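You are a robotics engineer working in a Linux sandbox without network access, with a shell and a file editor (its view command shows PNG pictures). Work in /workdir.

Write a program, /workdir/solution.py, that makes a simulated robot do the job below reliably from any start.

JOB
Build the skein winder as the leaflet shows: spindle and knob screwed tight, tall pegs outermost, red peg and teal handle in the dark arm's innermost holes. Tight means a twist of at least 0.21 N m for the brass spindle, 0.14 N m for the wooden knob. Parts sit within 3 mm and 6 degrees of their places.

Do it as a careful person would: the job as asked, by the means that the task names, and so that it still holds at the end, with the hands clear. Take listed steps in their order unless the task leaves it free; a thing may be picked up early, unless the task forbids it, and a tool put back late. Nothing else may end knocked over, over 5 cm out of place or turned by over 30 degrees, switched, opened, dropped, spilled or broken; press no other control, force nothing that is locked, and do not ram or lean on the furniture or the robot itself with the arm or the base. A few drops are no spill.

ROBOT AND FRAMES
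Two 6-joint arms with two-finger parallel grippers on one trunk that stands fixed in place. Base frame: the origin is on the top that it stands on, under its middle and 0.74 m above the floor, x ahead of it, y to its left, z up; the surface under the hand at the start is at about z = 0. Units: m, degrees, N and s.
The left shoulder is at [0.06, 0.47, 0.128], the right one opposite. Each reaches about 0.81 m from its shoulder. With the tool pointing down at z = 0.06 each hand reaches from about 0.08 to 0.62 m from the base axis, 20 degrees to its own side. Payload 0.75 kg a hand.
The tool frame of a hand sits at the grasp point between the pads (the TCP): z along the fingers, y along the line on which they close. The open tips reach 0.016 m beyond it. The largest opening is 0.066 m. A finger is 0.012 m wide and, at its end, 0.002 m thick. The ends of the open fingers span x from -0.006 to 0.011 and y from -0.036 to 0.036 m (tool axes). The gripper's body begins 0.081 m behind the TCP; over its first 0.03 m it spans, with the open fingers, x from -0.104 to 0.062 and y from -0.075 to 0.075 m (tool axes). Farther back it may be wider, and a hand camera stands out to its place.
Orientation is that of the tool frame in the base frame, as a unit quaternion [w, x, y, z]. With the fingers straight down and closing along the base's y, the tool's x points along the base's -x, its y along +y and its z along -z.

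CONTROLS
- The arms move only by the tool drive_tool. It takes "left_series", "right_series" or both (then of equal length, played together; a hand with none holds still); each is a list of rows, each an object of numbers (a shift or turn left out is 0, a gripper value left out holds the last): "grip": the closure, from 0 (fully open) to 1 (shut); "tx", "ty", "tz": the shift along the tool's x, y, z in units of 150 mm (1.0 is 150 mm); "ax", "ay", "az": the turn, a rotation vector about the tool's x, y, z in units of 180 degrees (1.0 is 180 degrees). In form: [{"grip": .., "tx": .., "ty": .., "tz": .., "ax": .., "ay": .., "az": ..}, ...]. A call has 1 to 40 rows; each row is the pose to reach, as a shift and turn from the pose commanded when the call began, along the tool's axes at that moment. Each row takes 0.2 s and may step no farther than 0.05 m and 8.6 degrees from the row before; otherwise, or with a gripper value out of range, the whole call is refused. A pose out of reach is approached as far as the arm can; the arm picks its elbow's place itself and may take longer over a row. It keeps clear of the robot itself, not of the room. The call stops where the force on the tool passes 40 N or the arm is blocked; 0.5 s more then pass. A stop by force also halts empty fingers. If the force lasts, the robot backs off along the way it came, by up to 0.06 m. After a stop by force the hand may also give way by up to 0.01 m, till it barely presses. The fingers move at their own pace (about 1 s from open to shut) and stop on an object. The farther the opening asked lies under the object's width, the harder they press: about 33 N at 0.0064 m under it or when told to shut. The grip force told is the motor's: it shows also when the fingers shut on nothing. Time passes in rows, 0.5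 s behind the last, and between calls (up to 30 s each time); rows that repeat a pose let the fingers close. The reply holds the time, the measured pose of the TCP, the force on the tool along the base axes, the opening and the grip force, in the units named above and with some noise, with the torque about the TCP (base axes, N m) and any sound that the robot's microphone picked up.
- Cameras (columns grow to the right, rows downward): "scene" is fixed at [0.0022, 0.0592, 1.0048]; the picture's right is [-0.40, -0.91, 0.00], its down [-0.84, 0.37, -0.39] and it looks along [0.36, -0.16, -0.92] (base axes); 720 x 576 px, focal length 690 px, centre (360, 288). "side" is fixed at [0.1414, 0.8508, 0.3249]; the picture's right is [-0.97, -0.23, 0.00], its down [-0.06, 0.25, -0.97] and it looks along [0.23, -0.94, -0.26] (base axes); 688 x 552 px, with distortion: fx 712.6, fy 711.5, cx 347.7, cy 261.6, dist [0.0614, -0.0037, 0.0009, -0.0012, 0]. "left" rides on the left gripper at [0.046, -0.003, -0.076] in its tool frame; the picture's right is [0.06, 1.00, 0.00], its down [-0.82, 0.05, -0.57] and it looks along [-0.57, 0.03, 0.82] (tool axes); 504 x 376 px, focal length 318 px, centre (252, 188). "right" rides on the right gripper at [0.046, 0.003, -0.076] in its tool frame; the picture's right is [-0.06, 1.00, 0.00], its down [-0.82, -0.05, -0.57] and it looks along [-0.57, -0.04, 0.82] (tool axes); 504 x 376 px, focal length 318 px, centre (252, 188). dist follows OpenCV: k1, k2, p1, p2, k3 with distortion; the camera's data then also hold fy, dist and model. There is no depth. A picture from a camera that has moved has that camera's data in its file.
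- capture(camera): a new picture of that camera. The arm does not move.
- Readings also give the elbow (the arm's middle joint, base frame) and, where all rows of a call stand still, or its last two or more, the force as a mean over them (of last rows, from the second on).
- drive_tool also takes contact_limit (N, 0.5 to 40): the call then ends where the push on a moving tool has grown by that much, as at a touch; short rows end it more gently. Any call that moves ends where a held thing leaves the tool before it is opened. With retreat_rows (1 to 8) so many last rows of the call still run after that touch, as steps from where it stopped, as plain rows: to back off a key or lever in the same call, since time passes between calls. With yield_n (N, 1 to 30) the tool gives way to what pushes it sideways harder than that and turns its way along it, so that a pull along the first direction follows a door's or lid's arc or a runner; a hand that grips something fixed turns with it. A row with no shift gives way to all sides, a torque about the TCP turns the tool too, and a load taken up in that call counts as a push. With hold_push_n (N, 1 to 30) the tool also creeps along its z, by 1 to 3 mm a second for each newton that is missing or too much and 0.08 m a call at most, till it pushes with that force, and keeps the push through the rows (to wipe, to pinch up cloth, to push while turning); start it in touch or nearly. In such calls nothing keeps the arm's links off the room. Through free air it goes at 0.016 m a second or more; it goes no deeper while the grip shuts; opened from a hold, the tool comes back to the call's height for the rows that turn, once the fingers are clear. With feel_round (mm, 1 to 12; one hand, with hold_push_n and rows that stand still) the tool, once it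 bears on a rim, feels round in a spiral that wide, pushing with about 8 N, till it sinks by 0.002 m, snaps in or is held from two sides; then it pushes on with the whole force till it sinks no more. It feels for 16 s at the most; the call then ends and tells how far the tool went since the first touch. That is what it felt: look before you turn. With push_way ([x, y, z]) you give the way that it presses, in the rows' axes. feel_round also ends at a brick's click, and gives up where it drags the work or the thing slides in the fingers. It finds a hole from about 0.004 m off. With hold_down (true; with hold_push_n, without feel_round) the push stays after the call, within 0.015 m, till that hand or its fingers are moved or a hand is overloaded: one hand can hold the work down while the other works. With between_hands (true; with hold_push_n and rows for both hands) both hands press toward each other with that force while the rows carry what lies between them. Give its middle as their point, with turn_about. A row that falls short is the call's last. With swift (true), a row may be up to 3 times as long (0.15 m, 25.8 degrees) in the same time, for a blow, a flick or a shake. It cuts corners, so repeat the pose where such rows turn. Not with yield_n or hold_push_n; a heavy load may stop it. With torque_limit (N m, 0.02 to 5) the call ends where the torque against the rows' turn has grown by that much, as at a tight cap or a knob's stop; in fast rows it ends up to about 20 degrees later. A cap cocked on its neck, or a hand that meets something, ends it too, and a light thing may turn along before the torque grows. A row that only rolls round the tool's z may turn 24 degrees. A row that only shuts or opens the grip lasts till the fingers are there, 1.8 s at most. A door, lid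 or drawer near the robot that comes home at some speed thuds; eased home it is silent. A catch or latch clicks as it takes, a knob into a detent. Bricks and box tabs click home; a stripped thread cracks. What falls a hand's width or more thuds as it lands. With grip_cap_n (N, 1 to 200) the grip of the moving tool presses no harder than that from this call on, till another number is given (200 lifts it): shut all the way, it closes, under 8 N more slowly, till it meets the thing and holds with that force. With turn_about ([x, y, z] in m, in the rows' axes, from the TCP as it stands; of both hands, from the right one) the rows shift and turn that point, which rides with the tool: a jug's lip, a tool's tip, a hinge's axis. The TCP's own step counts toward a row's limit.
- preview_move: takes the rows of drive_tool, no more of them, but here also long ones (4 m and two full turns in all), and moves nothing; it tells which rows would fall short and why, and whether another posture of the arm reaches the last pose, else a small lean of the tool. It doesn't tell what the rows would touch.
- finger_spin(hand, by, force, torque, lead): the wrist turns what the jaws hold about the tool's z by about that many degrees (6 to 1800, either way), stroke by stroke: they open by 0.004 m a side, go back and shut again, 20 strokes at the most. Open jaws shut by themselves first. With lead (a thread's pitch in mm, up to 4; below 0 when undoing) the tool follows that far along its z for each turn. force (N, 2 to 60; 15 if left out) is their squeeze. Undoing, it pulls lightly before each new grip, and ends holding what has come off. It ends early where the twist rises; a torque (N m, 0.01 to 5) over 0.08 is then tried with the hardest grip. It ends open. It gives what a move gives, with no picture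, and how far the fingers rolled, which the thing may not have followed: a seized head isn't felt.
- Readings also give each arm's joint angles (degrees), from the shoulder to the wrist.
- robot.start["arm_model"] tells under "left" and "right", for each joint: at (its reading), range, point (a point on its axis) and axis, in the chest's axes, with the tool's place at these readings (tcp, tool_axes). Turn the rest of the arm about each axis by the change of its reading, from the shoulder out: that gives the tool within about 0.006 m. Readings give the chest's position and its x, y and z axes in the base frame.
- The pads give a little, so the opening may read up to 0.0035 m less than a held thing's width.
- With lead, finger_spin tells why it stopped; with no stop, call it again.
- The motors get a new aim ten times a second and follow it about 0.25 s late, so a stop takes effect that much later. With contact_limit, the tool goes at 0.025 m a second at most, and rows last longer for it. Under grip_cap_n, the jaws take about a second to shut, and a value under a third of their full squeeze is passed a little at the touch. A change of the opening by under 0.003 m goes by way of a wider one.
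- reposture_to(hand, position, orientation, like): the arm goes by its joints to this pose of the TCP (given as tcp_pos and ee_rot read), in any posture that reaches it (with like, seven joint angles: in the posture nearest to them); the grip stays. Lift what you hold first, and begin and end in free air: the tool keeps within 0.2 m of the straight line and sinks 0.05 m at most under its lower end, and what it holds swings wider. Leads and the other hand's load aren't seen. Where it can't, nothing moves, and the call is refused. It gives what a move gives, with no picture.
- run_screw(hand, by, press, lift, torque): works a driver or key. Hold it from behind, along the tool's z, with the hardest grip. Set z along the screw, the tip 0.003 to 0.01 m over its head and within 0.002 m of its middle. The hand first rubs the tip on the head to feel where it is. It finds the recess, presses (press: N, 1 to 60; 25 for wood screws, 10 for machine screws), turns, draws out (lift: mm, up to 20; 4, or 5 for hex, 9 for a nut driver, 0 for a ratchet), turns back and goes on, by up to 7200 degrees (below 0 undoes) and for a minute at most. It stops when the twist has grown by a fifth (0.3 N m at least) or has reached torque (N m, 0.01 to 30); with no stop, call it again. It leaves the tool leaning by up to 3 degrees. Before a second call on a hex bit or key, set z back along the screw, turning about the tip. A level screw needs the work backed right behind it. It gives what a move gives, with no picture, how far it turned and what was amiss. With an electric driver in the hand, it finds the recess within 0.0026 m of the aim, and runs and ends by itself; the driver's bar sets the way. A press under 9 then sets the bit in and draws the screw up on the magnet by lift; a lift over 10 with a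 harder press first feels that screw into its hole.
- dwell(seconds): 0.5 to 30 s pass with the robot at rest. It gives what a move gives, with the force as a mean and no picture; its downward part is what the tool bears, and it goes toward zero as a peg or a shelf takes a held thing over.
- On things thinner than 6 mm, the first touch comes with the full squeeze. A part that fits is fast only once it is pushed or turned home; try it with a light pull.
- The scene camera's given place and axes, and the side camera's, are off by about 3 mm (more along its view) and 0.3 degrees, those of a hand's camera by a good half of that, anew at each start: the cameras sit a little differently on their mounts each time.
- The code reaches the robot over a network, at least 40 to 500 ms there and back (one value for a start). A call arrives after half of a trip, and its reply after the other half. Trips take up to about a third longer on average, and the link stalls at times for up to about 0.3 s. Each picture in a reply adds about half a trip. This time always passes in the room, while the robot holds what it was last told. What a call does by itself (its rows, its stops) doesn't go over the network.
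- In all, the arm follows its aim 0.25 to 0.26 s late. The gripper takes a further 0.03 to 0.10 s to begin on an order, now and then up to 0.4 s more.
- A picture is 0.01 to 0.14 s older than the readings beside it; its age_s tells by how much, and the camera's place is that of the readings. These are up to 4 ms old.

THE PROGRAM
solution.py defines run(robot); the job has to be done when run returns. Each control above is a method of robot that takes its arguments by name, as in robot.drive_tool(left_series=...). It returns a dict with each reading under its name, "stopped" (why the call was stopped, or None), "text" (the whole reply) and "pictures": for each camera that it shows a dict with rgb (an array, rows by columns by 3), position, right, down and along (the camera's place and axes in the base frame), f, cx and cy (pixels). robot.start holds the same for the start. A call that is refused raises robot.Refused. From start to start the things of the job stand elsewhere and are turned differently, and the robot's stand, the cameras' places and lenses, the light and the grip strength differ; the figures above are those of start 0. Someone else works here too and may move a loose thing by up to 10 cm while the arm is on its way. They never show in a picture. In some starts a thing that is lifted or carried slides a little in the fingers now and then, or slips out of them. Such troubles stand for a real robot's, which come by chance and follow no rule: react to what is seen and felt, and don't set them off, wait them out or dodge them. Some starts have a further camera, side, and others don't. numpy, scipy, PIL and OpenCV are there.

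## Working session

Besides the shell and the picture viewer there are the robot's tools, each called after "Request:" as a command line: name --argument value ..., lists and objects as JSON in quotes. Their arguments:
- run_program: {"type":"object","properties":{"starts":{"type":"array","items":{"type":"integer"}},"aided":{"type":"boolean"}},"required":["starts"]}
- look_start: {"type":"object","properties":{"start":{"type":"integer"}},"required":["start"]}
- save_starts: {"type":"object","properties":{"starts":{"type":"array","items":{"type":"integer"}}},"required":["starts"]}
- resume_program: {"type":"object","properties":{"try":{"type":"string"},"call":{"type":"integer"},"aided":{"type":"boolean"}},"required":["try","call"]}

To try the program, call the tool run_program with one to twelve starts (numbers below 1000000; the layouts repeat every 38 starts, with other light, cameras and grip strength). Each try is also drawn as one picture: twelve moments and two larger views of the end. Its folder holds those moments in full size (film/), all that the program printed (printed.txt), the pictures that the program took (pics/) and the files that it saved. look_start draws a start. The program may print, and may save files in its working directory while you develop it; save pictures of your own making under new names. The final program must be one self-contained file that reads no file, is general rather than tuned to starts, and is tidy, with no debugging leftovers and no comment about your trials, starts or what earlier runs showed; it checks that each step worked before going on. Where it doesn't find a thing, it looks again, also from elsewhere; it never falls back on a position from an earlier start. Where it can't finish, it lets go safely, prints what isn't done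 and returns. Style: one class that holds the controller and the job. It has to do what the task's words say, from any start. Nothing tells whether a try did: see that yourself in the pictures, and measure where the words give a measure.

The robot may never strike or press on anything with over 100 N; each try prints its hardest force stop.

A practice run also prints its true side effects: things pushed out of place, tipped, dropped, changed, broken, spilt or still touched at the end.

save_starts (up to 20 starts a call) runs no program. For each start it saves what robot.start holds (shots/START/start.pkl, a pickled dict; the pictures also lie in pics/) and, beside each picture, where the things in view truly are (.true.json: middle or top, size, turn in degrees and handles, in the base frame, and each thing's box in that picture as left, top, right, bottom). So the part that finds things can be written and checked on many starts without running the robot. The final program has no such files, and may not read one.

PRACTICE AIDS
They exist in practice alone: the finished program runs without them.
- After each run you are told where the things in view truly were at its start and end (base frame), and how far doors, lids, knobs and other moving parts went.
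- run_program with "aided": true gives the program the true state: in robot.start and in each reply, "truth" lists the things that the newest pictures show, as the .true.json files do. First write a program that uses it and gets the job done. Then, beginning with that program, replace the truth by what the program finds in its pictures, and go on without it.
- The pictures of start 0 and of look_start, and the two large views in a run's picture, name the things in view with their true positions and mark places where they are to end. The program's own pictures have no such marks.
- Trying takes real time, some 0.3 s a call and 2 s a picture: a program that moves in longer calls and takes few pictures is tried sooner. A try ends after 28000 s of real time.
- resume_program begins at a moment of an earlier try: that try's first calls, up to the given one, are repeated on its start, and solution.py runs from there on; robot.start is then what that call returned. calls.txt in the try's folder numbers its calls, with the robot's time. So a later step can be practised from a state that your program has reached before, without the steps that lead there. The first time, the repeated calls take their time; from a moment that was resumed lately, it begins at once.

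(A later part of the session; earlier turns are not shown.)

Request:
run_program --starts '[4]' --aided true

```text
start 4: the program ran to its end; ended at 104 s after 38 calls; force stops 0; side effects: none; picture: runs/024_start4/film.png
truly, at the start (base frame, m): winder foot middle [0.356, 0.017, 0.01], turned 179.0 degrees; cross foot middle [0.373, 0.125, 0.01], turned -21.0 degrees; nylon washer middle [0.227, -0.241, 0.028], turned -95.0 degrees; nylon washer middle [0.221, -0.311, 0.028], turned -95.0 degrees; pale arm middle [0.331, 0.236, 0.008], turned -4.0 degrees; dark arm middle [0.433, 0.331, 0.008], turned 2.0 degrees; tall peg middle [0.441, -0.238, 0.057], turned -95.0 degrees; tall peg middle [0.436, -0.293, 0.057], turned -95.0 degrees; tall peg middle [0.432, -0.348, 0.057], turned -95.0 degrees; tall peg middle [0.377, -0.288, 0.057], turned -95.0 degrees; red peg middle [0.459, -0.055, 0.024], turned 87.0 degrees; teal handle middle [0.22, -0.125, 0.034], turned 71.0 degrees; brass spindle middle [0.229, 0.117, 0.034], turned -81.0 degrees; wooden knob middle [0.441, -0.142, 0.01], turned 117.0 degrees; peg board middle [0.324, -0.284, 0.013], turned -95.0 degrees; skein winder leaflet middle [0.639, -0.033, 0.133], turned -93.0 degrees
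truly, at the end (base frame, m): winder foot middle [0.27, -0.032, 0.01], turned 178.0 degrees; cross foot middle [0.373, 0.125, 0.01], turned -21.0 degrees; nylon washer middle [0.227, -0.241, 0.028], turned -95.0 degrees; nylon washer middle [0.221, -0.311, 0.028], turned -95.0 degrees; pale arm middle [0.331, 0.236, 0.008], turned -4.0 degrees; dark arm middle [0.433, 0.331, 0.008], turned 2.0 degrees; tall peg middle [0.441, -0.238, 0.057], turned -95.0 degrees; tall peg middle [0.436, -0.293, 0.057], turned -95.0 degrees; tall peg middle [0.432, -0.348, 0.057], turned -95.0 degrees; tall peg middle [0.377, -0.288, 0.057], turned -95.0 degrees; red peg middle [0.459, -0.055, 0.024], turned 87.0 degrees; teal handle middle [0.22, -0.125, 0.034], turned 71.0 degrees; brass spindle middle [0.229, 0.117, 0.034], turned -81.0 degrees; wooden knob middle [0.441, -0.142, 0.01], turned 117.0 degrees; roof frame middle [0.298, 0.477, 0.025], turned -90.0 degrees; yellow bird middle [0.388, 0.503, 0.04], turned -90.0 degrees
```

```bash
cd /workdir; dev/sm 024
```

```text
== /workdir/runs/024_start4/

33 PART foot right [-0. 0. -1.]  | 
38 EXC Setback('the foot is not where it was') pick:1162 < install:1350 < install:62 < build:1384 | 
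```

```bash
cd /workdir/src; wc -l *.py; cat a_head.py
```

```text
  438 a_head.py
  309 b_est.py
  131 c_find.py
  233 d_move.py
  189 e_skill.py
   90 f_job.py
 1390 total
"""Builds the skein winder with two arms.

One Kalman filter holds the poses of all parts and the errors of arms and cameras.  It is fed by
fitting the parts' outlines to pictures, and every move is planned and corrected from it.
"""
import itertools
from types import SimpleNamespace

import cv2
import numpy as np
from scipy.spatial import ConvexHull
from scipy.spatial.transform import Rotation

MM = 0.001
DEG = np.pi / 180
HANDS = ("left", "right")


# ---------------------------------------------------------------- poses

def frame(position=(0, 0, 0), rotation=np.eye(3)):
    pose = np.eye(4)
    pose[:3, :3], pose[:3, 3] = rotation, position
    return pose


def shift(x=0.0, y=0.0, z=0.0):
    return frame((x, y, z))


def screw(twist):
    """The pose of a shift and a rotation vector."""
    return frame(twist[:3], cv2.Rodrigues(np.array(twist[3:], float))[0])


def twist_of(pose):
    return np.r_[pose[:3, 3], Rotation.from_matrix(pose[:3, :3]).as_rotvec()]


def turn(axis, angle):
    i, j = {"x": (1, 2), "y": (2, 0), "z": (0, 1)}[axis]
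    pose = np.eye(4)
    pose[i, i] = pose[j, j] = np.cos(angle)
    pose[j, i], pose[i, j] = np.sin(angle), -np.sin(angle)
    return pose


def inv(pose):
    return frame(-pose[:3, :3].T @ pose[:3, 3], pose[:3, :3].T)


def apply(pose, points):
    return np.asarray(points) @ pose[:3, :3].T + pose[:3, 3]


def adjoint(pose):
    x, y, z = pose[:3, 3]
    out = np.zeros((6, 6))
    out[:3, :3] = out[3:, 3:] = pose[:3, :3]
    out[:3, 3:] = np.array([[0, -z, y], [z, 0, -x], [-y, x, 0]]) @ pose[:3, :3]
    return out


def blend(start, end, share):
    return start @ screw(twist_of(inv(start) @ end) * share)


def heading(vector):
    return np.arctan2(vector[1], vector[0])


def wrap(angle, period=2 * np.pi):
    return (angle + period / 2) % period - period / 2


def spread(mm, degrees):
    """Standard deviations of a pose: along its axes and about them."""
    return np.r_[np.broadcast_to(mm, 3) * MM, np.broadcast_to(degrees, 3) * DEG]


def pointing(position, yaw, lean=0.0):
    """A tool that points down, leaning toward the direction yaw and closing across it."""
    return frame(position) @ turn("z", yaw) @ turn("y", np.pi - lean)


# ---------------------------------------------------------------- the robot

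SHOULDER = {"left": np.array([0.06, 0.47, 0.128]), "right": np.array([0.06, -0.47, 0.128])}
JOINT_SIGN = {"left": np.array([-1, 1, 1, -1, 1, -1]), "right": np.ones(6)}
LENS = {"left": np.array([46.45, -2.8, -76.15]) * MM, "right": np.array([46.45, 2.8, -76.15]) * MM}
UPPER_ARM, FOREARM, WRIST = np.array([0.06, 0.0, 0.3]), 0.3, 0.2
JOINT_LOW = np.array([-150, -95, 12, -150, 14, -165]) * DEG
JOINT_HIGH = np.array([150, 66, 168, 150, 122, 165]) * DEG
DEAD_BAND = np.array([0.3, 1.5, 0.7, 0.3, 0.3, 0.3]) * DEG
ROLL_SPAN = 150 * DEG
FULL_OPENING, FINGER_TIP = 0.066, 0.016
DRIFT = spread(0.35, 0.15)
ROW_UNITS = np.repeat([0.15, np.pi], 3)
GOOD_FIT = 0.45
TABLE = ((-0.03, -0.58), (0.74, 0.5))


def arm_frames(joints):
    """The frames of the six joints and of the tool, from the shoulder."""
    steps = (turn("z", joints[0]), turn("y", joints[1]), frame(UPPER_ARM) @ turn("y", joints[2] - np.pi / 2),
             shift(FOREARM) @ turn("x", joints[3]), turn("y", joints[4]), turn("x", joints[5]),
             shift(WRIST) @ turn("y", np.pi / 2))
    return list(itertools.accumulate(steps, np.matmul))


def joint_twists(frames):
    return np.stack([adjoint(pose)[:, axis] for pose, axis in zip(frames, (5, 4, 4, 3, 4, 3))], 1)


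def arm_joints(tool):
    """The joint angles for a tool pose given from the shoulder; the arm stretches toward a far one."""
    wrist = tool[:3, 3] - WRIST * tool[:3, 2]
    upper, crook = np.linalg.norm(UPPER_ARM), np.arctan2(UPPER_ARM[0], UPPER_ARM[2])
    span = np.clip(np.linalg.norm(wrist), 0.02, upper + FOREARM - 1e-6)
    rise = np.arccos((upper ** 2 + span ** 2 - FOREARM ** 2) / (2 * upper * span))
    bend = np.arccos((upper ** 2 + FOREARM ** 2 - span ** 2) / (2 * upper * FOREARM))
    waist, elbow = heading(wrist), np.pi - bend + crook
    shoulder = np.arctan2(np.hypot(*wrist[:2]), wrist[2]) - rise - crook
    rest = inv(turn("z", waist) @ turn("y", shoulder + elbow - np.pi / 2)) @ tool @ turn("y", -np.pi / 2)
    return np.array([waist, shoulder, elbow, np.arctan2(rest[1, 0], -rest[2, 0]),
                     np.arccos(np.clip(rest[0, 0], -1, 1)), np.arctan2(rest[0, 1], rest[0, 2])])


def corners(*ranges):
    return np.array(list(itertools.product(*ranges)), float) * MM


def solid(points):
    hull = ConvexHull(points)
    return SimpleNamespace(points=points[hull.vertices], planes=np.unique(hull.equations.round(6), axis=0))


def distance_to(piece, points):
    """A lower bound on the distance of the nearest of the points from a convex solid."""
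    return (points @ piece.planes[:, :3].T + piece.planes[:, 3]).max(1).min()


def column(x, y, radius, height):
    return np.array([(x + radius * np.cos(a), y + radius * np.sin(a), z)
                     for a in np.arange(0, 2 * np.pi, 0.025 / max(radius, 0.025)) for z in np.arange(height, 0, -0.03)])


FINGER = (np.vstack([corners((-6, 11), (0, 3), (16,)), corners((-26, 26), (0, 27), (-45,))]),
          corners((-28, 28), (0, 45), (-45, -72)))
PALM = [solid(corners(*box)) for box in (((-30, 40), (-78, 78), (-72, -102)), ((-104, 0), (-28, 28), (-81, -140)),
                                         ((-45, 62), (-40, 40), (-81, -230)))]
FINGERS = {side: [solid(piece * [1, side, 1]) for piece in FINGER] for side in (-1, 1)}


# ---------------------------------------------------------------- the parts

def grid(low, high, step):
    axes = [np.linspace(a, b, int(np.ceil((b - a) / step)) + 1) for a, b in zip(low, high)]
    return np.stack(np.meshgrid(*axes), -1).reshape(-1, len(axes))


def bar(colour, length, width, height, notch=0.0, notch_up=True, holes=()):
    """A bar along x with its underside at z = 0, with a halving notch; holes are (x, y, radius)."""
    end, side, top, cut, mid = length / 2 * MM, width / 2 * MM, height * MM, notch / 2 * MM, height / 2 * MM
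    lap = (0, mid) if notch_up else (mid, top)
    if not notch:
        outline, lap = [(-end, 0), (end, 0), (end, top), (-end, top)], (0, top)
        boxes = [((-end, -side, 0), (end, side, top))]
    else:
        outline = [(-end, 0), (end, 0), (end, top), (cut, top), (cut, mid), (-cut, mid), (-cut, top), (-end, top)]
        outline = [(x, z if notch_up else top - z) for x, z in outline]
        boxes = [((-end, -side, 0), (-cut, side, top)), ((cut, -side, 0), (end, side, top)),
                 ((-cut, -side, lap[0]), (cut, side, lap[1]))]
    return SimpleNamespace(
        colour=colour, profile=None, outline=outline, boxes=boxes, end=end, side=side, top=top, rests=[np.eye(4)],
        halo=np.array([(x * end, y * (side + 0.007), top) for x in np.linspace(-0.9, 0.9, 7) for y in (-1, 1)]
                      + [(x * (end + d), 0, top) for x in (-1, 1) for d in (0.008, 0.016, 0.024)]),
        box=solid(corners((-length / 2, length / 2), (-width / 2, width / 2), (0, height))),
        rings=[(x * MM, y * MM, top if x or y else lap[1], r * MM) for x, y, r in holes],
        core=grid((-0.9 * end, -0.6 * side, 0.8 * top), (0.9 * end, 0.6 * side, 0.8 * top), 0.025),
        cloud=np.vstack([grid((low[0], low[1], high[2]), high, 0.01) for low, high in boxes]))


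def leaflet():
    """A sheet that leans back, known by its twelve brown pictures on white."""
    sheet = bar("print", 297, 420, 1)
    sheet.rests = [turn("y", -62 * DEG) @ shift(sheet.end)]
    sheet.core = corners((-105, -20, 62), (-152, -51, 51, 152), (1,))
    sheet.halo = np.vstack([corners((-142, 118, 142), (-150, -75, 0, 75, 150), (1,)),
                            corners((-105, -20, 62), (-207, 207), (1,))])
    sheet.cloud = grid((-sheet.end, -sheet.side, 0), (sheet.end, sheet.side, 0), 0.02)
    return sheet


def lying(first, second):
    """The pose of a turned part that lies on two rims, each given as (z, radius)."""
    tilt = np.pi / 2 - np.arctan2(second[1] - first[1], second[0] - first[0])
    return turn("y", tilt) @ shift(-first[1] * MM, 0, -first[0] * MM)


def turned(colour, profile, core, rests=(), bore=0.0):
    """A part turned about z; the profile is (z, radius), and the colour shows between the heights core."""
    profile = np.array([(0, 0)] + profile + [(profile[-1][0], 0)], float) * MM
    top, side = profile.max(0)
    angles = np.arange(8) * np.pi / 4
    heights = np.r_[profile[1:-1, 0], np.arange(0, top, 0.012)]
    radii = np.r_[profile[1:-1, 1], np.interp(np.arange(0, top, 0.012), *profile[1:-1].T)]
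    inner = (bore * MM + side) / 2 if bore else 0.4 * side
    return SimpleNamespace(
        colour=colour, profile=profile, outline=[], boxes=[], end=side, side=side, top=top,
        box=solid(corners((-side, side), (-side, side), (0, top)) / MM),
        rings=[(0, 0, top, bore * MM)] if bore else [], rests=[np.eye(4), *rests],
        core=np.array([(inner * np.cos(a), inner * np.sin(a), z) for z in np.linspace(*core, 3) * MM for a in angles]),
        cloud=np.array([(r * np.cos(a), r * np.sin(a), z) for z, r in zip(heights, radii) for a in angles]))


PIN = [(0, 3), (1, 3.8), (11, 3.8)]
ARM_HOLES = [(x, 0, 4.15) for x in (0, -55, 55, -95, 95, -135, 135)]
BOARD_HOLES = [(52, 55, 4.15), (52, -55, 4.15), (-20, 27.5, 4.15)]
SHAPES = {
    "foot": bar("pale", 220, 36, 20, 37, True, [(0, 0, 7)]),
    "cross foot": bar("dark", 220, 36, 20, 37, False, [(0, 0, 4.5)]),
    "pale arm": bar("pale", 300, 30, 16, 30.8, True, ARM_HOLES),
    "dark arm": bar("dark", 300, 30, 16, 30.8, False, ARM_HOLES),
    "board": bar("board", 275, 160, 18, holes=BOARD_HOLES),
    "leaflet": leaflet(),
    "spindle": turned("brass", [(0, 3), (1, 3.8), (16, 3.8), (16, 13.7), (38, 13.7), (38, 3.9), (60.5, 3.9), (60.5, 3),
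                                (67, 3), (69, 1.9)], (21, 33), [lying((16, 13.7), (38, 13.7))]),
    "knob": turned("dark", [(0, 15), (12, 15), (18, 9), (20, 4)], (4, 13),
                   [shift(z=0.02) @ turn("y", np.pi), lying((0, 15), (12, 15))]),
    "red peg": turned("red", PIN + [(11, 6.5), (36, 6.5), (42, 9), (48, 5)], (17, 42),
                      [lying((11, 6.5), (42, 9))]),
    "handle": turned("teal", PIN + [(11, 7.6), (25, 7.8), (42, 11.8), (58, 12), (67, 6)], (22, 58),
                     [lying((11, 7.6), (42, 11.8))]),
}
SHAPES["knob"].rings = [(0, 0, 0, 3.1 * MM)]
WASHERS = {"first washer": (-101, 35, 26), "second washer": (-101, -35, 26)}
TALL_PEGS = {f"tall peg {k + 1}": (x, y, 7)
             for k, (x, y) in enumerate([(52.5, 0), (112.5, 55), (112.5, 0), (112.5, -55)])}
SHAPES.update(dict.fromkeys(WASHERS, turned("white", [(0, 14), (3, 14)], (2, 3), bore=4.4)))
SHAPES.update(dict.fromkeys(TALL_PEGS, turned("tan", PIN + [(11, 7), (83, 7), (93, 9), (99, 5)],
                                              (25, 90), [lying((11, 7), (93, 9))])))
BARS = ("foot", "cross foot", "pale arm", "dark arm")
SMALL_PARTS = ("spindle", "red peg", "handle", "knob")



def fitting(part, on, place, gate, floor=0):
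    """The part can first catch so many mm (gate) above its place, and is lowered to floor mm above it."""
    return SimpleNamespace(part=part, on=on, place=place, gate=gate * MM, floor=floor * MM)


ACROSS = turn("z", np.pi / 2)
STEPS = [
    fitting("foot", None, None, 0), fitting("cross foot", "foot", ACROSS, 20),
    fitting("spindle", "cross foot", shift(z=0.004), 16, 6), fitting("first washer", "spindle", shift(z=0.038), 31, 5),
    fitting("pale arm", "spindle", shift(z=0.041) @ ACROSS, 28), fitting("dark arm", "pale arm", ACROSS, 20),
    fitting("second washer", "spindle", shift(z=0.057), 12, 4), fitting("knob", "spindle", shift(z=0.0605), 8.5, 6),
    *(fitting(peg, arm, shift(x, 0, 0.005), 11)
      for peg, (arm, x) in zip(TALL_PEGS, itertools.product(("pale arm", "dark arm"), (0.135, -0.135)))),
    fitting("red peg", "dark arm", shift(0.055, 0, 0.005), 11),
    fitting("handle", "dark arm", shift(-0.055, 0, 0.005), 11),
]
TIGHT = {"spindle": 0.21, "knob": 0.14}
SEARCH = [0.5 * MM * np.sqrt(max(k, 0)) * np.array([np.cos(2.4 * k), np.sin(2.4 * k)]) for k in range(-2, 20)]
PICK_GAP, RELEASE_GAP = 0.016, 0.009
# Where a part is gripped along its axis, and how far the fingertips reach beyond that.
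GRIPS = {"spindle": (31, 7), "knob": (7, 4.5), "red peg": (42, 9), "handle": (50, 9),
         **dict.fromkeys(TALL_PEGS, (93, 9)), **dict.fromkeys(WASHERS, (1.5, 4))}


def holds_on(name):
    """The ways to hold a part, as (cost, tool pose in the part's frame)."""
    shape, holds = SHAPES[name], []
    if name in BARS:
        for lean in np.array([0, -15, -30, 15, 30]) * DEG:
            tips = pointing((shape.side + 0.017 + 0.015 * max(lean, 0), 0, 0.003 + 0.008 * abs(np.sin(lean))), 0, lean)
            holds.append((abs(lean) + 2 * max(lean, 0), tips @ shift(z=-FINGER_TIP)))
        return holds
    for lean in np.array([0, 12, 24, 36, 48, 60, -12, -24, -36, -48]) * DEG:
        if lean == 0 or name not in WASHERS:
            height, beyond = np.array(GRIPS[name]) * MM
            cost = abs(lean) + 2 * (lean != 0 and name in ("spindle", "knob"))
            holds.append((cost, pointing((0, 0, height), 0, lean) @ shift(z=beyond - FINGER_TIP)))
    return holds


# Ranges of hue (degrees), saturation and log brightness, with the table as the neutral.
COLOURS = {
    "pale": ((0, 15), (0.22, 0.9), (-0.6, 0.6)), "dark": ((-22, 2), (0.17, 0.8), (-1.8, -0.35)),
    "board": ((-4, 10), (0.3, 0.9), (-1.3, -0.25)), "tan": ((1, 18), (0.25, 0.9), (-1.1, 0.4)),
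    "brass": ((10, 30), (0.6, 3.0), (-1.6, 0.9)), "red": ((-42, -18), (0.55, 3.0), (-1.9, 0.3)),
    "teal": ((125, 178), (0.4, 3.0), (-2.0, 0.3)), "white": ((-200, 200), (-1, 0.18), (-1.3, 0.8)),
    "glint": ((12, 60), (0.06, 3.0), (0.02, 2.0)), "table": ((-200, 200), (-1, 0.16), (-9, 9)),
    "robot": ((-200, 200), (-1, 0.17), (-5, -0.75)),
}


def outline_points(shape, eye, step):
    """Points on the edges and contours that a shape may show to an eye, and their directions."""
    points, tangents = [], []

    def line(a, b):
        a, way = np.array(a), np.subtract(b, a)
        count = max(2, int(np.linalg.norm(way) / step))
        points.append(a + np.outer((np.arange(count) + 0.5) / count, way))
        tangents.append(np.tile(way / np.linalg.norm(way), (count, 1)))

    angles = np.arange(48) * np.pi / 24
    out = np.stack([np.cos(angles), np.sin(angles), 0 * angles], 1)
    around = np.cross([0, 0, 1], out)
    for (x0, z0), (x1, z1) in zip(shape.outline, shape.outline[1:] + shape.outline[:1]):
        line((x0, -shape.side, z0), (x0, shape.side, z0))
        for y in (-shape.side, shape.side):
            line((x0, y, z0), (x1, y, z1))
    for x, y, z, radius in shape.rings:
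        if (eye[2] > z) == (z > 0):
            points.append(out * radius + [x, y, z])
            tangents.append(around)
    if shape.profile is not None:
        ways = np.diff(shape.profile, axis=0)
        ways /= np.linalg.norm(ways, axis=1)[:, None]
        for k, (z, radius) in enumerate(shape.profile[1:-1], 1):
            ring = out * radius + [0, 0, z]
            facing = [((eye - ring) * out).sum(1) * rise > (eye[2] - z) * flare for rise, flare in ways[k - 1:k + 1]]
            bend = ways[k - 1, 0] * ways[k, 1] - ways[k - 1, 1] * ways[k, 0]
            shows = (facing[0] != facing[1]) & (bend < 0) | facing[0] & facing[1] & (bend < -0.95)
            points.append(ring[shows])
            tangents.append(around[shows])
            rise, flare = ways[k]
            graze = (radius + flare / max(rise, 1e-6) * (eye[2] - z)) / (np.hypot(*eye[:2]) + 1e-9)
            if rise > 0.05 and abs(graze) < 1:
                for angle in heading(eye) + np.arccos(graze) * np.array([-1, 1]):
                    line(*[(r * np.cos(angle), r * np.sin(angle), h) for h, r in shape.profile[k:k + 2]])
    return np.vstack(points), np.vstack(tangents)


def hidden_by(shape, eye, points, skin=0.00015):
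    """Which of the points the shape hides from the eye; all are given in the shape's frame."""
    rays = np.where(np.abs(points - eye) < 1e-9, 1e-9, points - eye)
    hidden = np.zeros(len(points), bool)
    for low, high in shape.boxes:
        a, b = (np.array(low) + skin - eye) / rays, (np.array(high) - skin - eye) / rays
        enter, leave = np.minimum(a, b).max(1), np.maximum(a, b).min(1)
        hidden |= (enter < leave) & (enter < 1) & (leave > 0)
    for (z0, r0), (z1, r1) in itertools.pairwise([] if shape.profile is None else shape.profile):
        if z1 > z0:
            a, b = (z0 + skin - eye[2]) / rays[:, 2], (z1 - skin - eye[2]) / rays[:, 2]
            enter, leave = np.maximum(np.minimum(a, b), 0), np.minimum(np.maximum(a, b), 1)
            flare = (r1 - r0) / (z1 - z0)
            radius, growth = r0 - skin + flare * (eye[2] - z0), flare * rays[:, 2]
            square = (rays[:, :2] ** 2).sum(1) - growth ** 2
            linear = rays[:, :2] @ eye[:2] - radius * growth
            for t in (enter, leave, np.clip(-linear / (square + 1e-15), enter, leave)):
                hidden |= (enter < leave) & (square * t * t + 2 * linear * t + eye[:2] @ eye[:2] < radius ** 2)
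    return hidden


# ---------------------------------------------------------------- pictures

def camera_pose(picture):
    left, _, right = np.linalg.svd(np.stack([picture["right"], picture["down"], picture["along"]], 1))
    return frame(picture["position"], left @ right)


def tones(rgb):
    """Log brightness and two colour contrasts."""
    red, green, blue = np.moveaxis(np.log(rgb.astype(np.float32) + 6), -1, 0)
    return np.stack([(red + green + blue) / 3, red - blue, green - (red + blue) / 2], -1)


def colour_match(tone, colour):
    values = np.degrees(np.arctan2(tone[..., 2], tone[..., 1])), np.hypot(tone[..., 1], tone[..., 2]), tone[..., 0]
    match = 1.0
    for value, (low, high), soft in zip(values, COLOURS[colour], (6, 0.12, 0.25)):
        match = match * np.clip(np.minimum(value - low, high - value) / soft + 0.5, 0, 1)
    return match.astype(np.float32)


def sample(image, pixels, outside=0.0):
    flat = pixels.reshape(-1, pixels.shape[-2], 2).astype(np.float32)
    values = cv2.remap(image, flat, None, cv2.INTER_LINEAR, borderValue=(outside,) * 4)
    return values.reshape(pixels.shape[:-1] + image.shape[2:])


def project(view, points):
    return points[..., :2] / np.maximum(points[..., 2:], 1e-3) * view.focal + view.centre


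def back_project(view, camera, pixels, height):
    """Where the rays of pixels meet a level plane."""
    rays = np.c_[(pixels - view.centre) / view.focal, np.ones(len(pixels))] @ camera[:3, :3].T
    return camera[:3, 3] + rays * ((height - camera[2, 3]) / np.minimum(rays[:, 2], -0.05))[:, None]


def peaks(image, count, apart):
    """The pixels of the highest clear maxima."""
    rows, columns = np.nonzero((image >= cv2.dilate(image, np.ones((apart, apart)))) & (image > 0.08))
    return np.c_[columns, rows][np.argsort(-image[rows, columns])[:count]]


def pixel_motion(view, pose, points):
    """How the pixels of a body's points move with a small twist of the body."""
    seen = apply(pose, points)
    by_point = np.zeros((len(points), 2, 3))
    by_point[:, 0, 0] = by_point[:, 1, 1] = 1
    by_point[:, :, 2] = -seen[:, :2] / seen[:, 2:]
    by_shift = by_point @ pose[:3, :3] * (view.focal / seen[:, 2])[:, None, None]
    return np.concatenate([by_shift, np.cross(points[:, None], by_shift)], 2)


def contrast(rgb):
    red, green, blue = np.moveaxis(np.log(rgb + 18), -1, 0)
    return np.stack([(red + green + blue) / 3, (red - blue) * 1.2, (red + blue - 2 * green) * 0.8], -1)


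def find_edges(view, pixels, normals, reach):
    """The distance to the likeliest edge along each normal, and how clear that edge is."""
    steps = np.arange(-reach - 1.5, reach + 1.51, 0.5)
    across = pixels[:, None] + normals[:, None] * steps[:, None]
    along = normals[:, None, ::-1] * [-1, 1]
    colours = sum(sample(view.rgb, np.clip(across + along * k, 0, view.size - 1)) for k in (-1, 0, 1)) / 3
    strength, slope = (np.linalg.norm(c[:, 4:] - c[:, :-4], axis=2) for c in (contrast(colours), colours))
    steps = steps[2:-2]
    peak = np.zeros_like(strength)
    peak[:, 1:-1] = strength[:, 1:-1] * (strength[:, 1:-1] >= np.maximum(strength[:, 2:], strength[:, :-2]))
    best = (np.minimum(peak, 0.35) * np.exp(-0.5 * (steps / (0.6 * reach)) ** 2)).argmax(1)
    rows = np.arange(len(best))
    near = np.clip(best[:, None] + np.arange(-3, 4), 0, len(steps) - 1)
    weight = slope[rows[:, None], near]
    weight = np.maximum(weight - 0.5 * weight.max(1)[:, None], 0) + 1e-9
    return (weight * steps[near]).sum(1) / weight.sum(1), np.clip((peak[rows, best] - 0.04) / 0.12, 0, 1)


class Setback(Exception):
    """A step did not work out."""
```

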